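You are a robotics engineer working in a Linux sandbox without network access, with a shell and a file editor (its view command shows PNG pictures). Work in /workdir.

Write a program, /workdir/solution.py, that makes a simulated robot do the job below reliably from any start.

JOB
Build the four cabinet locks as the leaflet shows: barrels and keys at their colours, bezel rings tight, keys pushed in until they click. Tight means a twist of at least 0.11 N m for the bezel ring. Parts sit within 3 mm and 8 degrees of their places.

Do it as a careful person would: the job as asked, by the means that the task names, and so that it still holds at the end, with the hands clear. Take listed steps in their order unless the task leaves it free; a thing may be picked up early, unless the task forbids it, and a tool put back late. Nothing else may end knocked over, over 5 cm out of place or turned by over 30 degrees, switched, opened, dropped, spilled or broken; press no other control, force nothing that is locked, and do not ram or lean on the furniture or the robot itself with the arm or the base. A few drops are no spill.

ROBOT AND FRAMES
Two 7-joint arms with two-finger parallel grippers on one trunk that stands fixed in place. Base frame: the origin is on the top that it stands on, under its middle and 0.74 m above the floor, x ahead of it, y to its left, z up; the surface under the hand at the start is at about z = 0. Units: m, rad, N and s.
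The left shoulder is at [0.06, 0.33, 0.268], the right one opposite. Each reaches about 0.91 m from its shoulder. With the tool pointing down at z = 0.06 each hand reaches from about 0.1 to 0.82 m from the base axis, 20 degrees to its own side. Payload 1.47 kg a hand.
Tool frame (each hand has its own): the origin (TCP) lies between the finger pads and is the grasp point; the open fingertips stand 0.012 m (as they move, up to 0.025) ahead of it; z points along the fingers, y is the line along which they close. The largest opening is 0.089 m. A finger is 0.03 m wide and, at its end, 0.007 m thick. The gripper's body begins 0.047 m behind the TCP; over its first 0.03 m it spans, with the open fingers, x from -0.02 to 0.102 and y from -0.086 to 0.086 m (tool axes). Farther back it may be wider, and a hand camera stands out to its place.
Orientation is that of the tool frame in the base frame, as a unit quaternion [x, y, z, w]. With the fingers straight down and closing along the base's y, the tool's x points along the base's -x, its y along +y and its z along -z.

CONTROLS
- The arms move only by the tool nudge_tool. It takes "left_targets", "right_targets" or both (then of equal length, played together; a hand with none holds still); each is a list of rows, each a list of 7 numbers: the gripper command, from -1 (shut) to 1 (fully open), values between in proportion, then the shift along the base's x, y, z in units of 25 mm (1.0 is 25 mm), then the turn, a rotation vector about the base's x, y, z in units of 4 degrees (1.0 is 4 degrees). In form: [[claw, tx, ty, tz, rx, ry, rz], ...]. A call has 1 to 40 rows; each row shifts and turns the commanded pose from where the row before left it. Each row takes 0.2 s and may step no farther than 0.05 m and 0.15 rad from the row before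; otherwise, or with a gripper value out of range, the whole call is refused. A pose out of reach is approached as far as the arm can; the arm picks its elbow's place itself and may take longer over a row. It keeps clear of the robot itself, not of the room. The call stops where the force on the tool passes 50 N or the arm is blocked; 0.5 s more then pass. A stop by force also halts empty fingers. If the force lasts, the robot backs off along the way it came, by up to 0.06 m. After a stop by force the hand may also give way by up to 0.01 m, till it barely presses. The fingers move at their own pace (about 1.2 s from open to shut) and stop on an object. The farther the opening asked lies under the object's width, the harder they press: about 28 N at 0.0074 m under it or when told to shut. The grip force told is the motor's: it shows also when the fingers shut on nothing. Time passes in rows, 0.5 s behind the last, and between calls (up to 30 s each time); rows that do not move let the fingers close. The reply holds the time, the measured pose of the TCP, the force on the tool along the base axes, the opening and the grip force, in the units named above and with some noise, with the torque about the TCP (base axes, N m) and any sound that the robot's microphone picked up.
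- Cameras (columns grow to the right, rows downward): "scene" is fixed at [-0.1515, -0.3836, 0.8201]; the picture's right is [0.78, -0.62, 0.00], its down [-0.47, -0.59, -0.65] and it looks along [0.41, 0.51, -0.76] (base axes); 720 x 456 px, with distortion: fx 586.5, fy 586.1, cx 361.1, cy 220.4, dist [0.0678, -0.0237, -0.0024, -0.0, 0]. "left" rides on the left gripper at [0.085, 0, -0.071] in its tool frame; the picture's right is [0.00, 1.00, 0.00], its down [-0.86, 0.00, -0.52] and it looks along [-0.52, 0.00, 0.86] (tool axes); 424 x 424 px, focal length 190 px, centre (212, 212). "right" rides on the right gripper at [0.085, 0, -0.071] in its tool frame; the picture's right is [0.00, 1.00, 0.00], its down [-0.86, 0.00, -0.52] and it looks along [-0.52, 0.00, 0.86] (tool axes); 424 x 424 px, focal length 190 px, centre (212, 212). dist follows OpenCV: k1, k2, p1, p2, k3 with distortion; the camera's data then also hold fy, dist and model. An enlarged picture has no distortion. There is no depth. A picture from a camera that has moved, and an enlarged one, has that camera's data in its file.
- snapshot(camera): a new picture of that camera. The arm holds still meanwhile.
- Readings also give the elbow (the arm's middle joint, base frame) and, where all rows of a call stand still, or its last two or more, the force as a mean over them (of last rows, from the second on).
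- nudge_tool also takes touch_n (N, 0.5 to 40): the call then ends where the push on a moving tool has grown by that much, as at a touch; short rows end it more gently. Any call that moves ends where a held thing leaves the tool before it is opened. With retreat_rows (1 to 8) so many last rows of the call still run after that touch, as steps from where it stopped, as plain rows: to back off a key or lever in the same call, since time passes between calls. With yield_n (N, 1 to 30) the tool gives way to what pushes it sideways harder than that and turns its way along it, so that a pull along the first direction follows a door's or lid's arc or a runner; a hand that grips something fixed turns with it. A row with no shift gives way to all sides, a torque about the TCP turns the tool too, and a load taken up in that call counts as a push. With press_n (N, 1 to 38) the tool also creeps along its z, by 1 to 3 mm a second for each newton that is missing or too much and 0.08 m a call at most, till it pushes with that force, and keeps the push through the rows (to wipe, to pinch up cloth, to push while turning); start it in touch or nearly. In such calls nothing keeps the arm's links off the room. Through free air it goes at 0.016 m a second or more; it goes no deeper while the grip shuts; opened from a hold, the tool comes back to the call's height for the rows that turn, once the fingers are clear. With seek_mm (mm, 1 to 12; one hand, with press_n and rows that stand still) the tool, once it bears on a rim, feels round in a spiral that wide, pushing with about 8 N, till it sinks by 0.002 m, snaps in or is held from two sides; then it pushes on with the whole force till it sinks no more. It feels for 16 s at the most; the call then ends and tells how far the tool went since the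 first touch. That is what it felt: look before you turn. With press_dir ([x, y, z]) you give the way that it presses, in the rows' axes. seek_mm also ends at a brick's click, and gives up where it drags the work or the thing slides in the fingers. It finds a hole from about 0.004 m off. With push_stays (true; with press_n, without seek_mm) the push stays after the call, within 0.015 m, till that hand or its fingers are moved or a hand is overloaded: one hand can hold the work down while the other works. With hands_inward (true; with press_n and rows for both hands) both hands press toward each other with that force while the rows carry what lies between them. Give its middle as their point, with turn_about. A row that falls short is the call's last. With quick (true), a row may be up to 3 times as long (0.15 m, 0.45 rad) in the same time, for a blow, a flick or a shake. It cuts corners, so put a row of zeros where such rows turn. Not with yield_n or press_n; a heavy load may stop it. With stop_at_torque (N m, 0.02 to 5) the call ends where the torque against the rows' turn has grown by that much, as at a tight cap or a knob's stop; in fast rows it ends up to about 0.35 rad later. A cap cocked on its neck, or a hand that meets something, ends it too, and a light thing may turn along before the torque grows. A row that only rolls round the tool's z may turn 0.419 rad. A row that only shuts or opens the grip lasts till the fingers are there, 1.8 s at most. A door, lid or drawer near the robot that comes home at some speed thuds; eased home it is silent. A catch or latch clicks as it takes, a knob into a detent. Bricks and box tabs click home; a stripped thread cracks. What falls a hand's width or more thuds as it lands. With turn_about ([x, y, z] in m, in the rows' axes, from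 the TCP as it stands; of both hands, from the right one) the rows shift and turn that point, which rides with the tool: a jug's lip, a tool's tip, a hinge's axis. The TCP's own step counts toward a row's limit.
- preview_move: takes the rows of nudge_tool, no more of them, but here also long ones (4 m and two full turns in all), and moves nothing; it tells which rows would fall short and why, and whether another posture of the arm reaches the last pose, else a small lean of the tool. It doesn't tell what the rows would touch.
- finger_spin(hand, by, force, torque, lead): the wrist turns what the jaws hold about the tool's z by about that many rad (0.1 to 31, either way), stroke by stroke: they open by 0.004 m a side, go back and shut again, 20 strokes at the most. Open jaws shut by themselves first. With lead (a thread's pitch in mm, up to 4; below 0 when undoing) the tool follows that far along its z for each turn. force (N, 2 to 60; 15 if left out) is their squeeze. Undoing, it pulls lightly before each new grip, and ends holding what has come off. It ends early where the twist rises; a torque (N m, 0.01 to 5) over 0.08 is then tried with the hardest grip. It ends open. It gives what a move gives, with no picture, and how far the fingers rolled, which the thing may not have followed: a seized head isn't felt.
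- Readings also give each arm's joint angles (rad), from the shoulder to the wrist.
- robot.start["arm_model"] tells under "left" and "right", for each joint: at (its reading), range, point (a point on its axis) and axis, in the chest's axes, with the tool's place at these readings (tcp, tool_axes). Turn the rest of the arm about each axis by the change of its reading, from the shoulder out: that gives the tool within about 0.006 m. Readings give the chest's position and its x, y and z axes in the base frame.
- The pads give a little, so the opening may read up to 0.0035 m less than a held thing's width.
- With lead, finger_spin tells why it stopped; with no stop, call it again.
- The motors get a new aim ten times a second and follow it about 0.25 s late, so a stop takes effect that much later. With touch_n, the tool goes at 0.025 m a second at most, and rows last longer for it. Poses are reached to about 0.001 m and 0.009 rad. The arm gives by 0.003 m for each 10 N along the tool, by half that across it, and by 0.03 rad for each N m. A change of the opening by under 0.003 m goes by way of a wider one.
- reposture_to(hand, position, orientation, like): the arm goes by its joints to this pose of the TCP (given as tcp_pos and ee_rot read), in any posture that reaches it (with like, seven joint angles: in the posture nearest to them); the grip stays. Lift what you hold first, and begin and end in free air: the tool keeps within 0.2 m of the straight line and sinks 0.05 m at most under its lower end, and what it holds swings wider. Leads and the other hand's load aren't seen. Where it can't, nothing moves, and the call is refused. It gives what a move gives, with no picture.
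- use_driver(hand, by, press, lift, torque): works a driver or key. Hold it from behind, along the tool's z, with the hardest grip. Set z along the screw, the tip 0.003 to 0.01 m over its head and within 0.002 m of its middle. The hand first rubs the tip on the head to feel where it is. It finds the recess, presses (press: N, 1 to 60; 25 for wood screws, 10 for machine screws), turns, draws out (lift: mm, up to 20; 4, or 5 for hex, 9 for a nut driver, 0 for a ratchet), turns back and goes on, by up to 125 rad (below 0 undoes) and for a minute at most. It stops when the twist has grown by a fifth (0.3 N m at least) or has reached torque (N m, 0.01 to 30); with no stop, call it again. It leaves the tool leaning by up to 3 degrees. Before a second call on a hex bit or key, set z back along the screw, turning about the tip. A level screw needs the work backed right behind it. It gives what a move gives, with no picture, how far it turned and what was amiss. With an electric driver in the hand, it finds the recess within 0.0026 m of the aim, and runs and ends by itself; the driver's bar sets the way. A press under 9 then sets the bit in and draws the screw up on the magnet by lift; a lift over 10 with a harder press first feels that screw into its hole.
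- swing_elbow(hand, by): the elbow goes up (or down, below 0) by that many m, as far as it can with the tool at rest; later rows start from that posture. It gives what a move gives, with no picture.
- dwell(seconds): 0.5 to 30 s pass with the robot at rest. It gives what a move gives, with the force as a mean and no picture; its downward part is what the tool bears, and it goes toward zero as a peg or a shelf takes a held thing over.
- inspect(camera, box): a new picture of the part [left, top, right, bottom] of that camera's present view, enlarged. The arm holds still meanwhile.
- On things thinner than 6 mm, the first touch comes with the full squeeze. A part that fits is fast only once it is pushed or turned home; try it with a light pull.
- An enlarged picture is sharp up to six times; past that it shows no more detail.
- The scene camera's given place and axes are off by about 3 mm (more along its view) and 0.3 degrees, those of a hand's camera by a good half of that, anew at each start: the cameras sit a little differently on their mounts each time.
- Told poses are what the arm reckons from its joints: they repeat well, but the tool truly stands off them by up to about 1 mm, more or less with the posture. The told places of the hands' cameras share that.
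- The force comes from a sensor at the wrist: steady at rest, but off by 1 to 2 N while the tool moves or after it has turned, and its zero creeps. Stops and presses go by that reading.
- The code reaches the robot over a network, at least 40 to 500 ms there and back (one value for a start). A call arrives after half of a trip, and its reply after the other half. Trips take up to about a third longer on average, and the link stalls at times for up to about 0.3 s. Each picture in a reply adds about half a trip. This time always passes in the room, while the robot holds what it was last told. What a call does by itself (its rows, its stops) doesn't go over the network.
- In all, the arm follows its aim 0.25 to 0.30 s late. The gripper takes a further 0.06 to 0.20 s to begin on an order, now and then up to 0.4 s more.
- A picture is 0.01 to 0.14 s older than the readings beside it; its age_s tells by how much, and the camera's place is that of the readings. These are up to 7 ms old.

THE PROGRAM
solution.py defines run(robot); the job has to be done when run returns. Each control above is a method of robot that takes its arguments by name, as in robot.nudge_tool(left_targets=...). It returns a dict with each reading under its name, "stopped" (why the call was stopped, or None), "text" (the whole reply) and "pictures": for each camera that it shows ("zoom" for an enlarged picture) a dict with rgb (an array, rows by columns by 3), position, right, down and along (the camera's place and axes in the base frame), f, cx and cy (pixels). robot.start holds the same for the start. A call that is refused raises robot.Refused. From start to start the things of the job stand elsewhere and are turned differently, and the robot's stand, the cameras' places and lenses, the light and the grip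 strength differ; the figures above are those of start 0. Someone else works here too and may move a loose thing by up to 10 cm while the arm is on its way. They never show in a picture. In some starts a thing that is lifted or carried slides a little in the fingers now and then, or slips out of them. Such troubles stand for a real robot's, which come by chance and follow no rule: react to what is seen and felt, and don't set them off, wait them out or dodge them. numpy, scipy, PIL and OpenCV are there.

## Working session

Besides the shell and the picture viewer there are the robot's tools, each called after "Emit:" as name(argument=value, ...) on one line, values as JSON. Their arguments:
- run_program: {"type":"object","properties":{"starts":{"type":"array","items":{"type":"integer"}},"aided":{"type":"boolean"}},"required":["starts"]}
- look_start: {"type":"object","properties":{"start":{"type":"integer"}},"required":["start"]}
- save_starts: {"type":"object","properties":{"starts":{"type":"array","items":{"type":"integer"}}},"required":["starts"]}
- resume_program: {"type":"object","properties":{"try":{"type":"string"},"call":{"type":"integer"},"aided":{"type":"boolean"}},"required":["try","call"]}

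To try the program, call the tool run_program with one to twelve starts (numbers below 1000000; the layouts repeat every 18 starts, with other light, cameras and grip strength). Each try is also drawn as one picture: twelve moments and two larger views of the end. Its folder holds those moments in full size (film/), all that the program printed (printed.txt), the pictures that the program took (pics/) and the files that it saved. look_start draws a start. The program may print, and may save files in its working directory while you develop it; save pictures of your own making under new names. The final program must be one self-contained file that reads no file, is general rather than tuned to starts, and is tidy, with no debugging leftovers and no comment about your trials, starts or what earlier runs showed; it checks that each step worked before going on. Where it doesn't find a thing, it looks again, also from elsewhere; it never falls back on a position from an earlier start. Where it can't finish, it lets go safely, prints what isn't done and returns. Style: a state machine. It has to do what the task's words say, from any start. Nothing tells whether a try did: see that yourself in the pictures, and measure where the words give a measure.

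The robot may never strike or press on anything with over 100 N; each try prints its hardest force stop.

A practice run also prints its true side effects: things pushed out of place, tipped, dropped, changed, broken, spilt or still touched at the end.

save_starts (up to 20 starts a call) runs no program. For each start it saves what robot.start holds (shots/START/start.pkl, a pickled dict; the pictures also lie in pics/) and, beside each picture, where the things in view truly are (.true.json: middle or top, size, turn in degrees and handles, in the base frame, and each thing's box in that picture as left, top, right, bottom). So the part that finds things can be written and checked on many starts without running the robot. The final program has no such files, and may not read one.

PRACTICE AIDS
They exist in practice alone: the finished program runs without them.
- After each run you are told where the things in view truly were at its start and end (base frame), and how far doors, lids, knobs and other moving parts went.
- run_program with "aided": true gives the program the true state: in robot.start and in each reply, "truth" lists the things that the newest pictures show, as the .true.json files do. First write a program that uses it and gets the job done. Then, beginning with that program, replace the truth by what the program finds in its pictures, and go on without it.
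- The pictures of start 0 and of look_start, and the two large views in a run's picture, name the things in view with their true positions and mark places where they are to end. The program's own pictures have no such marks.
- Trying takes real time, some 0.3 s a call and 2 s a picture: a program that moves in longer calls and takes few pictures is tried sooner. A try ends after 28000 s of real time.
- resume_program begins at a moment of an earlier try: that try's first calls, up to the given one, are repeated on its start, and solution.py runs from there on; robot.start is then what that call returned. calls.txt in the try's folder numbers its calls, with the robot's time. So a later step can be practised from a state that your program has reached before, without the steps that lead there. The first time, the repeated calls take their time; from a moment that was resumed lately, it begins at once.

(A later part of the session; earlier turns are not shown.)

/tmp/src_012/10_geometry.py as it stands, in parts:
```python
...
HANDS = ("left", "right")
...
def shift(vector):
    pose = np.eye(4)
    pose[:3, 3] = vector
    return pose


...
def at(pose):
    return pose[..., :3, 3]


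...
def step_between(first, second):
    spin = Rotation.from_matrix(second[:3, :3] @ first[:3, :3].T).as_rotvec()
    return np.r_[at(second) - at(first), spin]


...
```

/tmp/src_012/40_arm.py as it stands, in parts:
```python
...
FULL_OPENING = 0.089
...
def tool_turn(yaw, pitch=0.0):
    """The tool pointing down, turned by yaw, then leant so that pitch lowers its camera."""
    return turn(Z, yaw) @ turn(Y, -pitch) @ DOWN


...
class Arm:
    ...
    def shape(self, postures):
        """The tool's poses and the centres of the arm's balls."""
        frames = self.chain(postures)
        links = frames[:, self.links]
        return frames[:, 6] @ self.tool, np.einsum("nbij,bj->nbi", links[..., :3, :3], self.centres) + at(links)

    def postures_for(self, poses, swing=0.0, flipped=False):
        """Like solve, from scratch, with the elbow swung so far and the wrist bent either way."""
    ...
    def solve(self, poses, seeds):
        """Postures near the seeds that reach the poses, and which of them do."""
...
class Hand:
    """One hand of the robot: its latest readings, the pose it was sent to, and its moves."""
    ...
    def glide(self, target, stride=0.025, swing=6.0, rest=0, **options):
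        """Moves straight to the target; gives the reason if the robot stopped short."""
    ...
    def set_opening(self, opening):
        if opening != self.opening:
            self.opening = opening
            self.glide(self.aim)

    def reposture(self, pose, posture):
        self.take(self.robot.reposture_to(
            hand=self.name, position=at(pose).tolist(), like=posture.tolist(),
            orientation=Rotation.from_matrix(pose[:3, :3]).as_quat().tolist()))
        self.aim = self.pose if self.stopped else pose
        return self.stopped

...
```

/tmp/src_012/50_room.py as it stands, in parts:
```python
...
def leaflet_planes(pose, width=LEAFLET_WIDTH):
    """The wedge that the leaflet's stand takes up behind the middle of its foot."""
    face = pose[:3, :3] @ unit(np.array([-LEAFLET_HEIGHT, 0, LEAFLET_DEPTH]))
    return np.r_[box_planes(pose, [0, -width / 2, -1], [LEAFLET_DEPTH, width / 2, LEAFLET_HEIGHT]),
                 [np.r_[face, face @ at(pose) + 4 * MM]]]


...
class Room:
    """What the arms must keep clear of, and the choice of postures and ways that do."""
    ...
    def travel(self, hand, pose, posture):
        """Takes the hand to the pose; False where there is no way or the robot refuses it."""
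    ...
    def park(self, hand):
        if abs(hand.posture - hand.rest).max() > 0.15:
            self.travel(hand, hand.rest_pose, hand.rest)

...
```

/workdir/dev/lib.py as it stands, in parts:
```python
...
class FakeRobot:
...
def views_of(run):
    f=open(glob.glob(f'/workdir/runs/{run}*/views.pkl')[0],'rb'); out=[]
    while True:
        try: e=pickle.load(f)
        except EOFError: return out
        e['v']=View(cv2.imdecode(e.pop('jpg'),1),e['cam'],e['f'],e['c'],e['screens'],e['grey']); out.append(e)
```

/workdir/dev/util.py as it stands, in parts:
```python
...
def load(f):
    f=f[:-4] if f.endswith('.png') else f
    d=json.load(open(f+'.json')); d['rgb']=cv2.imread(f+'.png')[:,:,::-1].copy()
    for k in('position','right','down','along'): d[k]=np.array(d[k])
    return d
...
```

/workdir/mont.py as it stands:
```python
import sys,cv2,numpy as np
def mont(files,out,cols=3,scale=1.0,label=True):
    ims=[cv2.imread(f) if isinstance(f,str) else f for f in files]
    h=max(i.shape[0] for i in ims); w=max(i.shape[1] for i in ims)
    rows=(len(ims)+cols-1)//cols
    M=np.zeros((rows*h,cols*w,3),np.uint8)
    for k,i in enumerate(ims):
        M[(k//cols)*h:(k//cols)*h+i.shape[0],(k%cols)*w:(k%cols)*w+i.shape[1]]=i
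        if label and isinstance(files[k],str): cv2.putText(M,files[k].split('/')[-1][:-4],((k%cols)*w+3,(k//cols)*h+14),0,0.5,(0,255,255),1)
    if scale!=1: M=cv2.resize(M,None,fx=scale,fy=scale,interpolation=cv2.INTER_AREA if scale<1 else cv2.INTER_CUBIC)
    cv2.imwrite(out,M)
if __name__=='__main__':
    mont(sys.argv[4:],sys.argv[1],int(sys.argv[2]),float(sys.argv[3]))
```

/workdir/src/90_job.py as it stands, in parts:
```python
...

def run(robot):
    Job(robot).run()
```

```bash
cd /workdir && cat > dev/sum.sh <<'EOF'
#!/bin/bash
# short summary of traces of a run
for d in /workdir/runs/$1*; do echo "== $(basename $d) layout $(( ${d##*start} % 18 )) refused $(grep -c REFUSED $d/trace.txt) aside $(grep -c SET_ASIDE $d/trace.txt)"; grep -E "MISHAP|END|[a-z]Error|heard: [^s]" $d/trace.txt | grep -v "too many" | cut -c7-170 | sed 's/stopped in row [0-9]* ([a-z]* hand): //; s/; the commanded.*//' | uniq -f1 -c | cut -c6-130 | head -${2:-14}; grep -v CRASH $d/printed.txt; done
EOF
cat > dev/tr.sh <<'EOF'
#!/bin/bash
# tr.sh RUN from to : the trace between two sim times
cut -c7- /workdir/runs/$1*/trace.txt | awk -v a=$2 -v b=$3 '$1>=a && $1<=b' | sed 's/stopped in row [0-9]* ([a-z]* hand): //; s/; the commanded.*//; s/the force on the tool changed.*/TOUCH/; s/ it found no way.*//' | uniq -f1 -c | cut -c6-200 | sed 's/^ 1 //'
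EOF
chmod +x dev/*.sh; dev/sum.sh 013; dev/tr.sh 013_start76 905 961;  dev/tr.sh 013_start87 660 689 | head -20
```

```text
== 013_start72 layout 0 refused 1 aside 1
 1  1181 END mishaps 0 cpu 103 MB 262 [4, 4, 4, 4]
== 013_start74 layout 2 refused 6 aside 2
 2  1926 MISHAP the red lock does not look as it was left
 1  2413 END mishaps 2 cpu 987 MB 270 [4, 4, 4, 0]
Not done: the blue lock lacks its housing, barrel, bezel ring, key (the housing was not found).
== 013_start76 layout 4 refused 233 aside 9
 1   773 MISHAP the fingers missed the bezel ring
 1   916 MISHAP the fingers met something above the bezel ring
 6   950 MISHAP no hand can reach a free spot
 1   961 END mishaps 8 cpu 132 MB 261 [3, 3, 2, 2]
== 013_start77 layout 5 refused 1 aside 1
 1   382 MISHAP the fingers missed the housing
 2   497 MISHAP no hand can reach the housing
 5  1537 MISHAP no hand can reach the yellow key
 1  1701 END mishaps 8 cpu 528 MB 265 [4, 3, 3, 3]
== 013_start79 layout 7 refused 0 aside 1
 2   360 MISHAP the housing did not go in
 1  1364 END mishaps 2 cpu 124 MB 261 [4, 4, 4, 4]
== 013_start80 layout 8 refused 17 aside 0
 8   847 MISHAP the fingers met something above the bezel ring
 1  1017 END mishaps 8 cpu 123 MB 261 [3, 3, 3, 2]
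== 013_start81 layout 9 refused 53 aside 2
 1   348 MISHAP no hand can reach a free spot
 1   560 MISHAP the right arm was stopped: stopped (right hand): the held thing left the tool
 2   597 MISHAP no hand can reach the housing
 4  1971 MISHAP the fingers missed the bezel ring
 1  2047 END mishaps 8 cpu 1173 MB 273 [2, 2, 2, 0]
== 013_start84 layout 12 refused 5 aside 1
 2   385 MISHAP the housing is no longer in the fingers
 1   581 MISHAP the fingers met something above the housing
 1   614 MISHAP the left hand was stopped: the arm was blocked (forearm on something outside)
 4   636 MISHAP the fingers met something above the housing
 1   731 END mishaps 8 cpu 207 MB 260 [1, 1, 1, 0]
== 013_start87 layout 15 refused 276 aside 7
 1   306 MISHAP the fingers missed the housing
 7   689 MISHAP no hand can reach a free spot
 1   689 END mishaps 8 cpu 121 MB 260 [3, 2, 2, 2]
  906   check #492 bezel ring [0.6, 0.1, 0.7] tilt 1.3 yaw 0.3 0.85
  906 PICK #492 green bezel ring
  911   grasp left [192.5, 212.5, 33.1] tilt 159.7 yaw 1.0 held [0.0, 0.0, 23.0] tilt 180.0 yaw 180.0 q [1.62, -0.43, 0.01, 2.95, 2.6, -0.72, -1.07]
  912   sight #495 bezel ring [1.8, 0.5, -0.0] 0.90
  916   feel #497 left 4.9 off [-0.6, 0.7] F [-0.1, -0.2, 0.0] w 38.1
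  916 MISHAP the fingers met something above the bezel ring
  916 RECOVER #497 green bezel ring
  932   note #503 bezel ring [200.6, 212.7, 11.7] tilt 20.4 yaw -179.2 0.89
  932   examined #503 [200.5, 212.6, 11.5]
  932 SEARCH #503 green bezel ring
  932 PICK #503 green bezel ring
  942   grasp left [192.6, 212.6, 33.3] tilt 159.6 yaw -179.2 held [0.0, 0.0, 23.0] tilt 180.0 yaw -0.0 q [1.57, -0.44, 0.04, 2.95, 2.62, -0.71, 2.04]
  942   sight #506 bezel ring [1.7, 0.2, 0.0] 0.83
  946   feel #508 left 2.4 off [-0.2, 0.9] F [-0.1, 0.0, 0.0] w 38.1
  947   shut 28.8 F [0.1, 0.2, 0.9]
  950   landed off [-0.5, 0.3, 2.9]
  950 CARRY #511 green bezel ring
  950   load #512 [-0.2, 0.2, -0.1] swing 1.0 False
25   950   REFUSED reposture_to
  950 SET_ASIDE #537 green bezel ring
  950   load #538 [0.1, 0.2, 0.0] swing 0.1 False
25   950   REFUSED reposture_to
  950 MISHAP no hand can reach a free spot
  950 RECOVER #563 green bezel ring
  961 SET_ASIDE #564 green bezel ring
  961   load #565 [-0.1, 0.2, -0.1] swing 0.1 False
25   961   REFUSED reposture_to
  961 MISHAP no hand can reach a free spot
  961 RECOVER #590 green bezel ring
  961 CARRY #590 green bezel ring
  961   load #591 [0.2, 0.0, 0.0] swing 0.1 False
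25   961   REFUSED reposture_to
  961 SET_ASIDE #616 green bezel ring
  961   load #617 [0.0, -0.0, -0.0] swing 0.1 False
25   961   REFUSED reposture_to
  961 MISHAP no hand can reach a free spot
  961 RECOVER #642 green bezel ring
  961 SET_ASIDE #642 green bezel ring
  961   load #643 [0.0, 0.0, -0.0] swing 0.0 False
25   961   REFUSED reposture_to
  961 MISHAP no hand can reach a free spot
  961 RECOVER #668 green bezel ring
  961 CARRY #668 green bezel ring
  961   load #669 [-0.0, -0.0, -0.0] swing 0.0 False
25   961   REFUSED reposture_to
  961 SET_ASIDE #694 green bezel ring
  961   load #695 [0.0, -0.0, -0.0] swing 0.0 False
25   961   REFUSED reposture_to
  961 MISHAP no hand can reach a free spot
  961 RECOVER #720 green bezel ring
  961 SET_ASIDE #720 green bezel ring
  961   load #721 [-0.0, -0.0, -0.0] swing 0.0 False
25   961   REFUSED reposture_to
  961 MISHAP no hand can reach a free spot
  961 Traceback (most recent call last):
  961 END mishaps 8 cpu 132 MB 261 [3, 3, 2, 2]
  660 CHECK #361 red bezel ring
  664   check #364 bezel ring [-0.7, 0.5, 0.4] tilt 1.4 yaw -1.6 0.81
  664 PICK #364 yellow bezel ring
  671   grasp left [141.4, 183.5, 32.9] tilt 163.3 yaw 1.6 held [0.0, 0.0, 23.0] tilt 180.0 yaw 180.0 q [1.75, -0.32, 0.03, 2.84, 2.73, -0.73, -1.0]
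  672   sight #368 bezel ring [0.3, 0.1, 0.0] 0.90
  676   feel #370 left -0.7 off [-0.1, -0.4] F [0.1, 0.2, 0.1] w 37.2
  677   shut 28.8 F [0.0, 0.0, 1.0]
  680 CARRY #373 yellow bezel ring
  680   load #374 [-0.3, -0.8, -0.0] swing 0.2 False
25   680   REFUSED reposture_to
  680 SET_ASIDE #399 yellow bezel ring
  680   load #400 [-0.1, 0.0, 0.0] swing 0.1 False
25   680   REFUSED reposture_to
  689 MISHAP no hand can reach a free spot
  689 RECOVER #426 yellow bezel ring
  689 CARRY #426 yellow bezel ring
  689   load #427 [0.5, 0.1, 0.2] swing 0.1 False
25   689   REFUSED reposture_to
  689 SET_ASIDE #452 yellow bezel ring
  689   load #453 [0.0, -0.0, 0.1] swing 0.1 False
```

```bash
cd /workdir && sed -n '365,380p;400,403p;425,430p' runs/013_start87/calls.txt | cut -c1-260; dev/tr.sh 013_start80 830 880
```

```text
365 671.3 s reposture_to
366 672.5 s nudge_tool
367 672.6 s inspect
368 673.8 s nudge_tool
369 676.0 s nudge_tool
370 677.3 s nudge_tool
371 678.4 s nudge_tool
372 679.5 s nudge_tool
373 679.6 s inspect
374 683.8 s inspect
375 689.1 s reposture_to
376 689.4 s inspect
377 693.7 s inspect
378 698.2 s inspect
379 702.7 s inspect
380 707.5 s inspect
  834   ! 408 finger_spin the twist at the wrist rose to the torque asked for 
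  834   spin fingers rolled: 0.349 | strokes: 2 | stopped: the twist at the wrist rose to the torque asked for -0.133 [0.2454, 0.0204, 0.0651]
  836 CHECK #409 green bezel ring
  838   check #412 bezel ring [-0.1, -0.1, 0.5] tilt 1.7 yaw 0.6 0.83
  838 PICK #412 blue bezel ring
  842   grasp left [138.7, 388.7, 30.7] tilt 150.0 yaw 33.5 held [12.2, -0.0, 20.9] tilt 150.0 yaw 63.4 q [-0.59, -0.52, -0.02, 2.91, -0.02, 1.28, -0.01]
  843   sight #415 bezel ring [-1.1, -0.9, 0.0] 0.83
  845   landed off [8.7, 5.4, 10.5]
  847   feel #417 left 10.3 off [8.3, 5.4] F [0.1, -0.1, 0.0] w 37.7
  847 MISHAP the fingers met something above the bezel ring
  847 RECOVER #417 blue bezel ring
 2   854   REFUSED reposture_to
  860   note #426 bezel ring [138.6, 388.6, 6.5] tilt 0.0 yaw 14.5 0.92
  860   examined #426 [138.9, 388.7, 6.5]
  860 SEARCH #426 blue bezel ring
  860 PICK #426 blue bezel ring
  864   grasp left [147.0, 383.7, 28.2] tilt 120.0 yaw 149.5 held [-13.9, -0.0, 19.2] tilt 120.0 yaw 116.6 q [0.23, 0.64, 0.05, 2.27, 2.89, -1.28, -0.03]
  864   sight #428 bezel ring [-0.2, 0.4, 0.0] 0.86
  865   landed off [27.3, -16.6, 21.7]
  867   feel #430 left 21.0 off [28.4, -17.1] F [0.0, -0.2, -0.2] w 37.7
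  867 MISHAP the fingers met something above the bezel ring
  867 RECOVER #430 blue bezel ring
 2   871   REFUSED reposture_to
```

View /workdir/runs/013_start87/film.png

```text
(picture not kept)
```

```bash
cd /workdir && dev/tr.sh 013_start80 860 1020 | grep "grasp\|landed"; echo; dev/tr.sh 013_start87 285 335; echo;  dev/tr.sh 013_start77 365 560; echo; dev/tr.sh 013_start76 762 790
```

```text
  864   grasp left [147.0, 383.7, 28.2] tilt 120.0 yaw 149.5 held [-13.9, -0.0, 19.2] tilt 120.0 yaw 116.6 q [0.23, 0.64, 0.05, 2.27, 2.89, -1.28, -0.03]
  865   landed off [27.3, -16.6, 21.7]
  889   grasp left [138.9, 388.7, 30.7] tilt 150.0 yaw 33.9 held [12.3, -0.0, 20.9] tilt 150.0 yaw 76.9 q [-0.59, -0.53, -0.02, 2.91, -0.02, 1.28, -0.0]
  890   landed off [8.1, 5.4, 10.6]
  907   grasp left [148.8, 384.1, 28.9] tilt 120.0 yaw 155.1 held [-13.9, -0.0, 20.7] tilt 120.0 yaw 116.6 q [0.17, 0.65, 0.02, 2.24, 2.92, -1.3, -0.05]
  908   landed off [25.8, -11.2, 17.9]
  937   grasp left [138.5, 388.4, 30.7] tilt 150.0 yaw 30.4 held [12.3, 0.0, 20.9] tilt 150.0 yaw 17.2 q [-0.59, -0.53, 0.01, 2.91, -0.02, 1.28, -0.04]
  938   landed off [9.4, 5.3, 12.6]
  964   grasp left [139.8, 393.2, 31.3] tilt 150.0 yaw 77.9 held [8.2, -0.0, 23.9] tilt 150.0 yaw 63.4 q [-1.09, -0.58, 0.01, 2.94, 0.15, 1.29, 0.2]
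  965   landed off [3.2, 14.9, 16.6]
  985   grasp left [149.5, 382.7, 29.7] tilt 120.0 yaw 152.0 held [-13.9, 0.0, 22.3] tilt 120.0 yaw 116.6 q [0.19, 0.65, 0.05, 2.25, 2.9, -1.29, -0.04]
  986   landed off [25.6, -13.6, 19.2]
 1014   grasp left [138.7, 388.5, 30.7] tilt 150.0 yaw 27.8 held [12.3, 0.0, 20.9] tilt 150.0 yaw 17.2 q [-0.57, -0.53, 0.02, 2.91, -0.02, 1.28, -0.06]
 1015   landed off [11.1, 5.7, 13.8]

  285 CARRY #135 red housing
  285   fit_spin 0.69 yaw -43.1
  285   load #136 [-0.5, -0.6, 0.1] swing 0.4 True
  288 INSERT #137 red housing
  288   fit_spin 0.59 yaw -3.3
  288   load #138 [0.0, -0.1, 0.2] swing 0.1 True
  288   sight #139 nest [0.2, -0.1, 0.0] 0.88
  292   ! 141 nudge_tool TOUCH
  292   feel #141 left 2.8 off [-0.5, -0.3] F [-0.4, 0.7, 0.4] w 21.3
  295 CHECK #144 red housing
  298   check #147 housing [0.4, -0.6, 0.2] tilt 0.6 yaw -1.9 0.75
  298 PICK #147 yellow housing
  300   grasp left [352.0, 60.0, 44.5] tilt 180.0 yaw -130.5 held [0.0, 0.0, 27.0] tilt 180.0 yaw -15.0 q [0.76, -0.06, -0.01, 2.46, -0.0, 0.74, -1.53]
  301   sight #150 housing [-0.2, -0.3, 0.0] 0.66
  305   feel #152 left -0.4 off [0.4, -0.1] F [-0.2, 0.0, -0.1] w 30.3
  306   shut 0.0 F [0.0, 0.1, -0.1]
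  306 MISHAP the fingers missed the housing
  306 RECOVER #153 yellow housing
  314   examined #157 [352.0, 60.0, 17.5]
  314 SEARCH #157 yellow housing
  321   note #163 housing [427.3, 101.3, 17.5] tilt 0.0 yaw -128.6 0.69
  321   examined #163 [427.9, 101.0, 18.1]
  321 PICK #163 yellow housing
  324   grasp left [427.3, 101.3, 44.5] tilt 180.0 yaw 51.4 held [0.0, 0.0, 27.0] tilt 180.0 yaw -180.0 q [0.56, 0.04, -0.0, 2.34, 0.0, 0.75, 1.45]
  326   sight #166 housing [-0.1, 0.1, -0.0] 0.83
  329   feel #168 left -0.1 off [-0.0, 0.1] F [-0.1, 0.0, 0.2] w 30.0
  331   shut 20.7 F [0.0, -0.2, 0.3]
  333 CARRY #171 yellow housing
  333   fit_spin 0.87 yaw -21.8
  333   load #172 [-0.2, -0.1, 0.2] swing 0.3 True

  368 CHECK #200 green housing
  371   check #203 housing [0.7, 0.5, 0.3] tilt 0.2 yaw -5.1 0.89
  371 PICK #203 blue housing
  376   grasp left [456.6, 317.0, 44.5] tilt 180.0 yaw -31.6 held [0.0, 0.0, 27.0] tilt 180.0 yaw 75.0 q [0.0, -0.06, 0.03, 2.47, 0.0, 0.73, -0.52]
  376   sight #206 housing [-0.2, -0.4, -0.0] 0.77
  380   feel #208 left -0.3 off [0.9, -0.0] F [0.2, 0.2, -0.1] w 29.5
  382   shut 0.0 F [0.1, 0.5, 0.0]
  382 MISHAP the fingers missed the housing
  382 RECOVER #209 blue housing
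  390   examined #213 [456.6, 317.0, 17.5]
  390 SEARCH #213 blue housing
  403   examined #219 [423.3, 236.6, 23.6]
  405   examined #221 [434.3, 362.9, 13.9]
  407   examined #223 [415.0, 385.6, 16.2]
  412   examined #227 [423.2, 222.4, 23.6]
  487   examined #258 [220.9, -234.4, 21.8]
  497   note #263 housing [2.8, -33.8, 64.2] tilt 68.6 yaw 88.9 0.40
  497   examined #263 [-5.6, -28.1, 25.8]
  497 PICK #263 blue housing
  497 MISHAP no hand can reach the housing
  497 RECOVER #263 blue housing
  507   note #268 housing [2.0, -33.2, 61.8] tilt 71.2 yaw 89.4 0.37
  507   examined #268 [2.8, -33.8, 64.2]
  507 SEARCH #268 blue housing
  507 PICK #268 blue housing
  507 MISHAP no hand can reach the housing
  507 RECOVER #268 blue housing
  516   examined #273 [2.0, -33.2, 61.8]
  516 SEARCH #273 blue housing
  537   examined #278 [-139.6, -32.7, 13.8]
  537   examined #278 [-135.1, -18.5, 13.0]

  763   check #448 bezel ring [0.6, -0.4, 0.7] tilt 1.6 yaw -1.2 0.82
  763 PICK #448 yellow bezel ring
  766   grasp left [373.1, 214.2, 36.0] tilt 180.0 yaw -71.7 held [0.0, 0.0, 21.5] tilt 180.0 yaw -45.0 q [0.35, -0.25, 0.0, 2.69, 0.0, 0.71, -0.9]
  768   sight #451 bezel ring [0.0, 0.3, 0.0] 0.87
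  771   feel #453 left -0.2 off [-0.1, -0.9] F [0.3, 0.2, 0.1] w 37.6
  773   shut 0.0 F [0.1, -0.1, 0.2]
  773 MISHAP the fingers missed the bezel ring
  773 RECOVER #454 yellow bezel ring
  781   examined #458 [373.1, 214.2, 14.5]
  781 SEARCH #458 yellow bezel ring
  788   note #464 bezel ring [326.0, 196.7, 14.5] tilt 0.0 yaw -86.1 0.91
  788   examined #464 [326.0, 195.9, 16.7]
  788 PICK #464 yellow bezel ring
```

```bash
cd /workdir && dev/tr.sh 013_start77 537 960 | grep -v "feel\|load\|sight\|fit_spin\|shut" | head -40; echo; dev/tr.sh 013_start77 1500 1600; grep "note.*key" runs/013_start77/trace.txt | head -5
```

```text
  537   examined #278 [-139.6, -32.7, 13.8]
  537   examined #278 [-135.1, -18.5, 13.0]
  565   examined #280 [93.2, 31.2, 14.3]
  569   examined #281 [-112.8, -47.3, 15.3]
  657   examined #311 [-9.1, -29.2, 23.7]
  669   examined #316 [-11.9, -45.8, 14.7]
  677   examined #321 [306.8, -218.3, 15.9]
  691   examined #326 [38.4, -28.0, 15.6]
  691   examined #326 [-34.6, 12.5, 25.2]
  705   examined #331 [222.5, -235.5, 21.8]
  720   examined #335 [-63.9, -154.4, 13.8]
  727   examined #339 [-6.5, -12.1, 22.5]
  727   examined #339 [-64.3, 133.6, 13.7]
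  832   note #383 housing [468.8, 378.8, 17.5] tilt 0.0 yaw -110.2 0.82
  832   examined #383 [468.4, 378.6, 18.9]
  832 PICK #383 blue housing
  836   grasp left [468.8, 378.8, 44.5] tilt 180.0 yaw 99.8 held [0.0, 0.0, 27.0] tilt 180.0 yaw -150.0 q [-0.13, -0.02, 0.01, 2.42, -0.0, 0.74, 1.62]
  845 CARRY #391 blue housing
  849 INSERT #393 blue housing
  858 CHECK #400 blue housing
  862   check #403 housing [0.2, 0.5, 0.3] tilt 0.3 yaw -5.0 0.84
  862 PICK #403 red red barrel
  864   grasp left [197.6, -157.0, 46.7] tilt 180.0 yaw -57.5 held [0.0, -0.0, 29.7] tilt 180.0 yaw 105.0 q [1.26, 0.26, 0.04, 2.05, -0.02, 0.84, 0.3]
  874 CARRY #411 red red barrel
  876 INSERT #413 red red barrel
  885 CHECK #420 red red barrel
  889   check #423 red barrel [-0.2, 0.1, 0.2] tilt 0.1 yaw 0.8 0.76
  889 TURN_BARREL #423 red red barrel
  901   ! 428 nudge_tool TOUCH
  908 CHECK #434 red red barrel
  912   check #437 red barrel [-0.4, 0.2, 0.3] tilt 0.5 yaw -1.0 0.71
  912 PICK #437 yellow yellow barrel
  916   grasp left [238.3, -237.1, 54.7] tilt 180.0 yaw -88.7 held [0.0, 0.0, 29.7] tilt 180.0 yaw -30.0 q [1.23, 0.52, 0.04, 1.64, -0.02, 0.99, -0.27]
  926 CARRY #445 yellow yellow barrel
  929 INSERT #447 yellow yellow barrel
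  937 CHECK #454 yellow yellow barrel
  941   check #457 yellow barrel [-0.3, 0.0, 0.1] tilt 0.6 yaw -0.1 0.70
  941 TURN_BARREL #457 yellow yellow barrel

 1500   ! 635 finger_spin the twist at the wrist rose to the torque asked for 
 1500   spin fingers rolled: 0.192 | strokes: 2 | stopped: the twist at the wrist rose to the torque asked for -0.494 [0.2963, -0.135, 0.0675]
 1501 CHECK #636 blue bezel ring
 1505   check #639 bezel ring [-0.4, 0.3, 0.1] tilt 2.0 yaw 0.3 0.84
 1505 PICK #639 red red key
 1508   grasp left [299.9, -315.8, 66.0] tilt 180.0 yaw 0.3 held [0.0, -0.0, 18.0] tilt 180.0 yaw -0.0 q [1.2, 0.91, 0.03, 0.95, -0.02, 1.28, 1.23]
 1509   sight #642 red key [-0.5, -0.2, 0.0] 0.60
 1513   feel #644 left -0.0 off [0.7, -0.3] F [-0.2, -0.1, 0.4] w 15.5
 1514   shut 6.5 F [-0.4, -0.4, 0.1]
 1517   landed off [0.5, 0.2, -1.1]
 1517 CARRY #647 red red key
 1517   load #648 [-0.7, 0.7, -0.1] swing 0.2 True
 1520 INSERT #649 red red key
 1520   load #650 [0.0, 0.2, 0.1] swing 0.2 True
 1520   sight #651 bezel ring [-0.4, 0.3, 0.0] 0.82
 1520   fit_spin 0.81 yaw -3.0
 1526   ! 653 nudge_tool None heard: snap
 1526   feel #653 left 2.5 off [0.5, -0.7] F [-0.1, -0.2, 5.4] w 6.5
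 1531 CHECK #656 red red key
 1534   check #659 red key [-0.3, 0.7, 0.4] tilt 1.2 yaw -1.9 0.76
 1534 PICK #659 yellow yellow key
 1537 MISHAP no hand can reach the yellow key
 1537 RECOVER #660 yellow yellow key
 1542   examined #661 [408.0, -316.1, 48.0]
 1542 SEARCH #661 yellow yellow key
 1575   note #669 yellow key [407.1, -316.5, 48.0] tilt 0.0 yaw 0.2 0.58
 1575   examined #669 [406.5, -316.5, 47.3]
 1575 PICK #669 yellow yellow key
 1582 MISHAP no hand can reach the yellow key
 1582 RECOVER #670 yellow yellow key
 1582   examined #670 [407.1, -316.5, 48.0]
 1582 SEARCH #670 yellow yellow key
  298   199   note #99 yellow key [408.0, -316.1, 48.0] tilt 0.0 yaw 0.4 0.59
  357   231   note #113 blue key [353.8, -315.9, 48.0] tilt 0.0 yaw 0.9 0.56
  406   252   note #121 red key [299.9, -315.8, 48.0] tilt 0.0 yaw 0.3 0.58
  429   262   note #125 green key [245.8, -315.9, 48.0] tilt 0.0 yaw -0.1 0.59
 2356  1575   note #669 yellow key [407.1, -316.5, 48.0] tilt 0.0 yaw 0.2 0.58
```

View /workdir/runs/013_start77/film.png

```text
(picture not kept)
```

```bash
cd /workdir && dev/tr.sh 013_start74 310 400 | head -34; echo ------; dev/tr.sh 013_start81 325 400 | head -40; echo ...; dev/tr.sh 013_start81 540 610| head -30
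```

```text
  311   note #129 housing [328.4, 1.2, 13.3] tilt 99.8 yaw 177.2 0.52
  311   examined #129 [329.8, 4.4, 14.0]
  311 PICK #129 red housing
  319   grasp right [335.3, 0.9, 31.7] tilt 155.2 yaw -2.8 held [1.4, 0.0, 19.6] tilt 105.0 yaw -0.0 q [0.67, 0.34, 0.02, 1.97, 0.3, 1.18, 0.58]
  321   sight #133 housing [1.2, 0.2, -0.0] 0.30
  324   feel #135 left -0.8 off [-0.2, 0.2] F [0.2, 0.0, -0.1] w 37.1
  326   shut 26.9 F [0.1, 0.3, 0.4]
  328 CARRY #138 red housing
  328   fit_spin 0.65 yaw 58.3
  328   load #139 [-0.3, -0.4, -0.2] swing 0.4 True
  328 SET_ASIDE #139 red housing
  328   fit_spin 0.66 yaw 57.9
  328   load #140 [0.0, -0.2, -0.0] swing 0.4 True
  330   REFUSED reposture_to
  340   ! 145 nudge_tool TOUCH
  340   feel #145 left 3.1 off [0.2, 0.3] F [-0.5, 0.3, 0.1] w 26.9
  351   note #153 bezel ring [340.9, 161.5, 14.5] tilt 89.7 yaw -179.5 0.38
  351   examined #153 [330.2, 160.3, 14.0]
  351 SEARCH #153 red housing
  364   examined #157 [278.4, 238.1, 21.2]
  374   examined #162 [464.3, 37.7, 15.3]
  386   examined #167 [464.8, 227.2, 15.5]
  397   examined #172 [464.6, 98.3, 15.4]
------
  326   examined #150 [420.7, 387.9, 14.3]
  326 PICK #150 red housing
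  334   grasp right [260.8, 69.1, 40.6] tilt 136.9 yaw 85.6 held [-2.0, 0.0, 32.4] tilt 150.0 yaw -180.0 q [0.46, 0.1, 0.1, 2.78, -1.21, -0.61, 0.35]
  334   sight #153 housing [-0.8, -0.8, -0.0] 0.77
  338   feel #155 left -0.8 off [0.8, 0.2] F [-0.1, 0.1, 0.1] w 30.0
  339   shut 20.8 F [0.2, 0.4, 0.3]
  342 CARRY #158 red housing
  342   fit_spin 0.76 yaw -8.2
  342   load #159 [0.1, -0.9, 0.2] swing 0.4 True
 7   342   REFUSED reposture_to
  344 SET_ASIDE #167 red housing
  344   fit_spin 0.74 yaw -8.9
  344   load #168 [-0.7, -0.5, -0.3] swing 0.3 True
25   344   REFUSED reposture_to
  348 MISHAP no hand can reach a free spot
  348 RECOVER #195 red housing
  348 CARRY #195 red housing
  348   load #196 [-1.3, 0.1, 2.7] swing 2.6 True
 4   348   REFUSED reposture_to
  348 SET_ASIDE #200 red housing
  348   load #201 [0.1, -0.0, -0.0] swing 0.1 True
11   348   REFUSED reposture_to
  366   ! 217 nudge_tool TOUCH
  366   feel #217 left 3.7 off [-0.0, 0.6] F [0.0, -0.3, 0.6] w 20.8
  380   note #226 housing [368.0, 18.5, 17.5] tilt 0.0 yaw -127.9 0.77
  380   examined #226 [370.1, 20.6, 18.2]
  380 SEARCH #226 red housing
...
  541   feel #329 left 2.9 off [-0.1, -0.0] F [-1.1, -1.4, 4.6] w 21.3
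  545 CHECK #332 red housing
  548   check #335 housing [0.4, 0.1, 0.1] tilt 0.5 yaw -1.7 0.84
  548 PICK #335 yellow housing
  550   grasp right [204.6, 52.0, 44.5] tilt 180.0 yaw 148.0 held [0.0, 0.0, 27.0] tilt 180.0 yaw -165.0 q [1.01, -0.03, 0.2, 2.43, 0.01, 0.74, -1.38]
  552   sight #338 housing [0.3, 0.1, 0.0] 0.85
  555   feel #340 left -0.3 off [-0.3, 0.1] F [-0.1, 0.0, 0.0] w 30.0
  556   shut 21.3 F [0.0, -0.5, -0.1]
  558 CARRY #343 yellow housing
  558   fit_spin 0.76 yaw 75.0
  558   load #344 [-0.5, -0.4, 3.1] swing 0.2 True
  560   ! 345 reposture_to stopped (right hand): the held thing left the tool
  560   posture off [ 0.91 -0.09  0.    2.5   0.    0.74 -0.36] [ 0.99 -0.03  0.22  2.43  0.01  0.74 -1.36]
  560 MISHAP the right arm was stopped: stopped (right hand): the held thing left the tool
  560 RECOVER #345 yellow housing
  564   examined #349 [205.6, 52.1, 20.0]
  564 SEARCH #349 yellow housing
  573   note #355 housing [146.9, 42.8, 17.5] tilt 0.0 yaw -17.1 0.80
  573   examined #355 [146.1, 42.4, 17.1]
  573 PICK #355 yellow housing
  578   grasp right [146.9, 42.8, 44.5] tilt 180.0 yaw 12.9 held [0.0, -0.0, 27.0] tilt 180.0 yaw 30.0 q [1.28, -0.11, 0.06, 2.52, 0.01, 0.73, 1.11]
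  579   sight #358 housing [-0.1, 0.0, -0.0] 0.82
  582   feel #360 left -0.4 off [0.0, 0.2] F [0.3, 0.0, 0.2] w 30.0
  584   shut 20.8 F [0.3, -0.2, 0.4]
  586 CARRY #363 yellow housing
  586   fit_spin 0.81 yaw 60.6
  586   load #364 [-0.4, 0.2, 0.0] swing 0.1 True
  587 INSERT #365 yellow housing
  587   fit_spin 0.64 yaw -0.1
  587   load #366 [0.5, 1.2, 0.4] swing 0.4 True
```

```bash
cd /workdir && dev/tr.sh 013_start84 365 660 | grep -v "examined" | head -60; echo -----; dev/tr.sh 013_start79 300 440 | grep -v "TOUCH" | head -50
```

```text
  368 CHECK #197 green housing
  371   check #200 housing [0.4, 0.3, 0.2] tilt 0.1 yaw -1.5 0.81
  371 PICK #200 blue housing
  378   grasp left [79.2, 214.3, 49.5] tilt 150.0 yaw -64.6 held [14.0, 0.0, 28.9] tilt 150.0 yaw 49.1 q [1.22, -0.5, 0.04, 2.83, 0.08, 1.34, 0.08]
  378   sight #203 housing [-1.2, 1.8, 0.0] 0.74
  381   feel #205 left -0.6 off [-0.3, -0.5] F [0.0, 0.0, 0.2] w 30.5
  383   shut 21.3 F [0.1, 0.0, 0.1]
  385 CARRY #208 blue housing
  385 MISHAP the housing is no longer in the fingers
  385 RECOVER #208 blue housing
  390 SEARCH #212 blue housing
  410   note #219 housing [127.6, 203.3, 14.5] tilt 100.5 yaw -167.9 0.76
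  410 PICK #219 blue housing
 3   410   REFUSED reposture_to
  417   grasp right [152.1, 208.6, 28.7] tilt 169.5 yaw 12.1 held [-22.0, 0.0, 18.5] tilt 90.0 yaw -66.4 q [1.33, 0.48, -0.01, 1.78, 0.2, 0.98, 0.99]
  418   sight #225 housing [0.0, 0.2, -0.0] 0.79
  422   feel #227 left -0.2 off [0.1, -0.1] F [-0.5, -0.2, -0.2] w 30.5
  424   shut 21.3 F [-0.5, -0.1, -0.1]
  426 CARRY #230 blue housing
  426 MISHAP the housing is no longer in the fingers
  426 RECOVER #230 blue housing
  432 SEARCH #234 blue housing
  464   REFUSED reposture_to
  566   REFUSED reposture_to
  569   note #289 housing [144.7, 252.6, 14.2] tilt 100.0 yaw -119.3 0.48
  569 PICK #289 blue housing
  578   grasp left [163.1, 272.3, 33.8] tilt 123.3 yaw -101.7 held [-1.7, 0.0, 33.3] tilt 135.0 yaw -159.2 q [-0.4, -0.06, -0.05, 2.69, 0.32, 1.47, -2.64]
  579   sight #293 housing [-0.6, -0.3, 0.0] 0.78
  581   feel #295 left 29.9 off [-0.5, 0.3] F [-0.1, 0.0, 0.1] w 30.0
  581 MISHAP the fingers met something above the housing
  581 RECOVER #295 blue housing
  600   note #302 housing [145.0, 253.0, 13.9] tilt 99.4 yaw -119.9 0.55
  600 SEARCH #302 blue housing
  600 PICK #302 blue housing
  610   grasp left [163.6, 272.3, 33.8] tilt 123.9 yaw -102.6 held [-1.7, 0.0, 33.3] tilt 135.0 yaw -159.2 q [-0.37, -0.07, -0.07, 2.7, 0.32, 1.46, -2.63]
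  610   sight #305 housing [-1.0, -0.8, 0.0] 0.77
  614   ! 306 nudge_tool the arm was blocked (forearm on something outside)
  614 MISHAP the left hand was stopped: the arm was blocked (forearm on something outside)
  614 RECOVER #306 blue housing
  625   note #311 housing [145.1, 252.9, 14.7] tilt 99.7 yaw -120.2 0.58
  625 SEARCH #311 blue housing
  625 PICK #311 blue housing
  633   grasp left [163.7, 272.2, 34.5] tilt 123.6 yaw -102.8 held [-1.7, -0.0, 33.3] tilt 135.0 yaw -159.2 q [-0.37, -0.06, -0.07, 2.69, 0.32, 1.47, -2.64]
  633   sight #314 housing [-0.7, -0.7, -0.0] 0.78
  636   feel #316 left 30.1 off [0.0, 0.2] F [0.1, 0.1, 0.0] w 30.0
  636 MISHAP the fingers met something above the housing
  636 RECOVER #316 blue housing
  655   note #323 housing [144.9, 253.0, 14.0] tilt 99.5 yaw -120.1 0.57
  655 SEARCH #323 blue housing
  655 PICK #323 blue housing
-----
  300   grasp right [296.0, -101.3, 54.5] tilt 180.0 yaw 146.6 held [0.0, 0.0, 27.0] tilt 180.0 yaw -105.0 q [0.76, -0.32, 0.01, 2.69, 0.0, 0.77, -1.79]
  300   sight #126 housing [-1.2, 0.1, 0.0] 0.84
  304   feel #128 left -0.3 off [-0.4, 0.3] F [-0.1, -0.2, 0.0] w 30.1
  306   shut 21.1 F [-0.1, -0.2, -0.3]
  309 CARRY #131 red housing
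  309   fit_spin 0.56 yaw -44.6
  309   load #132 [-0.1, -0.0, 0.2] swing 0.6 True
  313 INSERT #133 red housing
  313   fit_spin 0.12 yaw 78.9
  313   load #134 [-0.4, -0.7, 0.9] swing 7.0 True
  313   sight #135 nest [-0.3, 0.2, -0.0] 0.88
  318   feel #137 left 11.4 off [0.2, 0.4] F [-0.3, 0.2, -0.8] w 21.1
  323   feel #140 left 11.2 off [0.1, -0.2] F [0.2, -0.3, -0.1] w 21.1
  328   feel #143 left 10.1 off [0.6, 0.6] F [0.0, 0.1, -0.3] w 21.1
  334   feel #146 left 10.4 off [1.3, 0.3] F [1.3, -0.1, 0.7] w 21.1
  339   feel #149 left 9.5 off [1.2, 0.9] F [1.3, -0.2, 1.1] w 21.1
  344   feel #152 left 10.5 off [0.9, 0.9] F [1.3, 0.5, 0.9] w 21.1
  349   feel #155 left 9.8 off [0.0, 0.0] F [0.8, 0.3, 0.0] w 21.1
  354   feel #158 left 9.8 off [1.0, 1.1] F [1.2, -0.2, 1.3] w 21.1
  358   feel #161 left 9.9 off [1.7, 0.6] F [0.4, 0.5, 0.4] w 21.1
  360 MISHAP the housing did not go in
  360 RECOVER #162 red housing
  364 CARRY #163 red housing
  364   fit_spin 0.17 yaw 53.0
  364   load #164 [-0.8, 0.3, -3.1] swing 18.1 True
  366 INSERT #165 red housing
  366   fit_spin 0.18 yaw 51.1
  366   load #166 [-0.2, -0.0, 0.0] swing 0.6 True
  366   sight #167 nest [-0.8, -0.3, -0.0] 0.87
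  370   feel #169 left 15.1 off [0.3, 0.7] F [-0.3, -0.3, 0.9] w 21.1
  375   feel #172 left 15.0 off [0.2, 0.9] F [0.0, 0.0, 0.6] w 21.1
  379   feel #175 left 15.0 off [0.4, 0.8] F [0.3, 0.0, 0.8] w 21.1
  384   feel #178 left 15.0 off [-0.0, 0.7] F [-0.2, 0.0, 0.7] w 21.1
  389   feel #181 left 15.0 off [0.1, 0.2] F [0.0, -0.4, 0.1] w 21.1
  393   feel #184 left 15.0 off [-0.1, 0.6] F [0.0, -0.1, 0.4] w 21.1
  397   feel #187 left 14.7 off [0.1, 0.5] F [0.9, 0.2, -0.1] w 21.1
  401   feel #190 left 14.9 off [0.5, 0.5] F [-0.1, 0.2, 0.7] w 21.1
  402   landed off [-0.9, 0.2, -0.9]
  405   feel #193 left 15.0 off [-0.3, 0.5] F [-0.1, 0.1, 0.2] w 21.1
  406 MISHAP the housing did not go in
  406 RECOVER #194 red housing
  411 SET_ASIDE #195 red housing
  411   fit_spin 0.79 yaw 3.0
  411   load #196 [-2.0, 0.0, 1.1] swing 3.1 True
  419   feel #199 left 3.0 off [-0.2, 0.2] F [-0.1, 0.2, 0.5] w 21.1
  428   note #206 housing [369.6, -120.0, 17.5] tilt 0.0 yaw -106.7 0.80
  428   examined #206 [370.0, -119.8, 17.6]
  428 SEARCH #206 red housing
```

```bash
cd /workdir && cat mk.sh; cat > /tmp/p.py <<'EOF'
exec(open('/workdir/dev/lib.py').read())
out={}
for run,ns in (('013_start80',(415,428)),('013_start87',(368,)),('013_start76',(495,)),('013_start84',(293,305,203))):
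    for e in views_of(run):
        if e['n'] in ns: out[run[-2:],e['n']]=e['aim'].round(5).tolist()
json.dump([[k,v] for k,v in out.items()],open('/tmp/hov.json','w'))
h=Hand(FakeRobot(0),'left'); print(h.arm.limits.T)
q=np.array([[-0.37, -0.07, -0.07, 2.7, 0.32, 1.46, -2.63]]); print(np.c_[h.arm.shape(q)[1][0],h.arm.radii][6:])
EOF
timeout 200 python3 /tmp/p.py; grep fixture runs/013_start84/trace.txt; ls runs/013_start84/film
```

```text
#!/bin/sh
# mk.sh [extra dev files]: builds solution.py
cd /workdir && cat src/*.py "$@" > solution.py && python -c "import ast;ast.parse(open('solution.py').read())"
[[-3.0543 -2.0246 -3.0543 -0.0524 -3.0543 -1.6581 -3.0543]
 [ 3.0543  2.0595  3.0543  3.1591  3.0543  3.1067  3.0543]]
[[0.0818 0.274  0.268  0.05  ]
 [0.0772 0.2722 0.3378 0.05  ]
 [0.0516 0.3266 0.3977 0.05  ]
 [0.0477 0.3251 0.4575 0.05  ]
 [0.0438 0.3236 0.5174 0.05  ]
 [0.0884 0.3448 0.564  0.052 ]
 [0.0628 0.3991 0.5637 0.05  ]
 [0.1491 0.4231 0.5646 0.045 ]
 [0.1861 0.3906 0.53   0.045 ]
 [0.2128 0.4029 0.4777 0.045 ]
 [0.2394 0.4151 0.4253 0.045 ]
 [0.2335 0.4645 0.3651 0.04  ]
 [0.2691 0.4809 0.2953 0.04  ]
 [0.3017 0.4438 0.3033 0.045 ]
 [0.3535 0.4788 0.2542 0.043 ]
 [0.3254 0.4482 0.2264 0.043 ]
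 [0.303  0.4237 0.2041 0.043 ]]
   95    86   fixture [296.0, -2.3, 0.0] tilt 0.0 yaw -0.1 ['red', 'yellow', 'green', 'blue']
00_0s.png
01_25s.png
02_60s.png
03_86s.png
04_125s.png
05_162s.png
06_217s.png
07_286s.png
08_354s.png
09_447s.png
10_593s.png
11_731s.png
```

View /workdir/runs/013_start84/film.png

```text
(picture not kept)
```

```bash
cd /workdir && python3 - <<'EOF'
import json
H={tuple(k):v for k,v in json.load(open('/tmp/hov.json'))}
Q={('80',415):[-0.59,-0.52,0,2.91,-0.02,1.28,-0.01],('80',428):[0.23,0.64,0,2.27,2.89,-1.28,-0.03],('84',293):[-0.4,-0.06,0,2.69,0.32,1.47,-2.64],('76',495):[1.62,-0.43,0,2.95,2.6,-0.72,-1.07],('87',368):[1.75,-0.32,0,2.84,2.73,-0.73,-1.0]}
open('dev/x1.py','w').write('CASES='+repr([(k,H[k],Q[k]) for k in Q])+'''
def run(robot):
    out=open('trace.txt','w')
    def L(*a): print(*a,file=out,flush=True)
    T=lambda t:' | '.join(x for x in t.split('\\n') if not x.startswith(('left_','right_','chest','time')))
    mm=lambda v:(np.asarray(v)*1000).round(1).tolist()
    hands=[Hand(robot,n) for n in HANDS]; room=Room(hands); h=hands[0]
    room.walls=[np.array([[0,-1,0,-.593]])]; room.leaflet=leaflet_planes(shift(.47*X),.5)
    room.park(hands[1]); h.set_opening(0.037)
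    def row(a,b):
        s=step_between(a,b); return np.r_[2*h.opening/FULL_OPENING-1,s[:3]/.025,np.degrees(s[3:])/4].tolist()
    def split(q,n):
        q0=h.posture.copy()
        for qq in np.linspace(q0,q,n+1)[1:]:
            try: h.reposture(h.arm.shape(qq[None])[0][0],qq); L('   via',qq.round(2),h.posture.round(2),T(h.text))
            except robot.Refused as e: L('   via refused',qq.round(2),e)
    for k,pose,q in CASES:
        pose=np.array(pose); pose[:3,:3]=Rotation.from_matrix(pose[:3,:3]).as_matrix()
        q=h.arm.solve(pose[None],[q])[0][0]
        L('CASE',k,q.round(2)); room.park(h); L(' parked',abs(h.posture-h.rest).max().round(2))
        if abs(h.posture-h.rest).max()>.3:
            h.glide(shift(.1*Z)@h.aim); split(h.rest,3)
        ok=room.travel(h,pose,q); L(' travel',ok,h.posture.round(2),mm(at(h.pose)-at(pose)),T(h.text))
        if not ok: continue
        near=pose.copy(); near[:3,3]-=0.07*(Z-pose[:3,2]*[1,1,0])-.03*Z; grasp=shift(-.03*Z)@near
        r=robot.preview_move(left_targets=[row(pose,near),row(near,grasp)]); L(' preview',{a:b for a,b in r.items() if not a.startswith(('left_','right_','chest','pictures'))})
        for t,o in ((near,{}),(shift(-.015*Z)@near,dict(touch_n=4,stride=.004)),(pose,{})):
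            h.glide(t,**o); L(' glide',mm(at(h.pose)-at(t)),h.posture.round(2),h.force.round(1),T(h.text))
    split(h.arm.postures_for((shift([.3,.1,.15])@tool_turn(0))[None])[0][0],3)
''')
EOF
./mk.sh dev/x1.py
```

```text
(no output)
```

Emit:
run_program(starts=[84], aided=true)

```text
start 84: the program ran to its end; ended at 73 s after 37 calls; force stops 0; side effects: none; picture: runs/014_start84/film.png
truly, at the start (base frame, m): lock housing middle [0.354, 0.036, 0.018], turned 55.0 degrees; red barrel middle [0.336, -0.214, 0.025], turned -134.0 degrees; lock housing middle [0.078, 0.015, 0.018], turned 111.0 degrees; yellow barrel middle [0.219, -0.121, 0.017], turned 106.0 degrees; lock housing middle [0.078, 0.217, 0.018], turned -147.0 degrees; green barrel middle [0.373, -0.203, 0.025], turned -14.0 degrees; lock housing middle [0.153, -0.034, 0.018], turned -42.0 degrees; blue barrel middle [0.318, -0.152, 0.007], turned 0.0 degrees; bezel ring middle [0.14, 0.1, 0.007], turned -26.0 degrees; red key middle [0.299, -0.266, 0.033], turned -90.0 degrees; bezel ring middle [0.395, 0.246, 0.015], turned 116.0 degrees; yellow key middle [0.407, -0.266, 0.033], turned -90.0 degrees; bezel ring middle [0.422, 0.103, 0.007], turned 134.0 degrees; green key middle [0.245, -0.266, 0.033], turned -90.0 degrees; bezel ring middle [0.416, 0.186, 0.015], turned 14.0 degrees; blue key middle [0.353, -0.266, 0.033], turned -90.0 degrees
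truly, at the end (base frame, m): lock housing middle [0.354, 0.036, 0.018], turned 55.0 degrees; red barrel middle [0.336, -0.214, 0.025], turned -134.0 degrees; lock housing middle [0.078, 0.015, 0.018], turned 111.0 degrees; yellow barrel middle [0.219, -0.121, 0.017], turned 106.0 degrees; lock housing middle [0.078, 0.217, 0.018], turned -147.0 degrees; green barrel middle [0.373, -0.203, 0.025], turned -14.0 degrees; lock housing middle [0.153, -0.034, 0.018], turned -42.0 degrees; blue barrel middle [0.318, -0.152, 0.007], turned 0.0 degrees; bezel ring middle [0.14, 0.1, 0.007], turned -26.0 degrees; red key middle [0.299, -0.266, 0.033], turned -90.0 degrees; bezel ring middle [0.395, 0.246, 0.015], turned 116.0 degrees; yellow key middle [0.407, -0.266, 0.033], turned -90.0 degrees; bezel ring middle [0.422, 0.103, 0.007], turned 134.0 degrees; green key middle [0.245, -0.266, 0.033], turned -90.0 degrees; bezel ring middle [0.416, 0.186, 0.015], turned 14.0 degrees; blue key middle [0.353, -0.266, 0.033], turned -90.0 degrees
```

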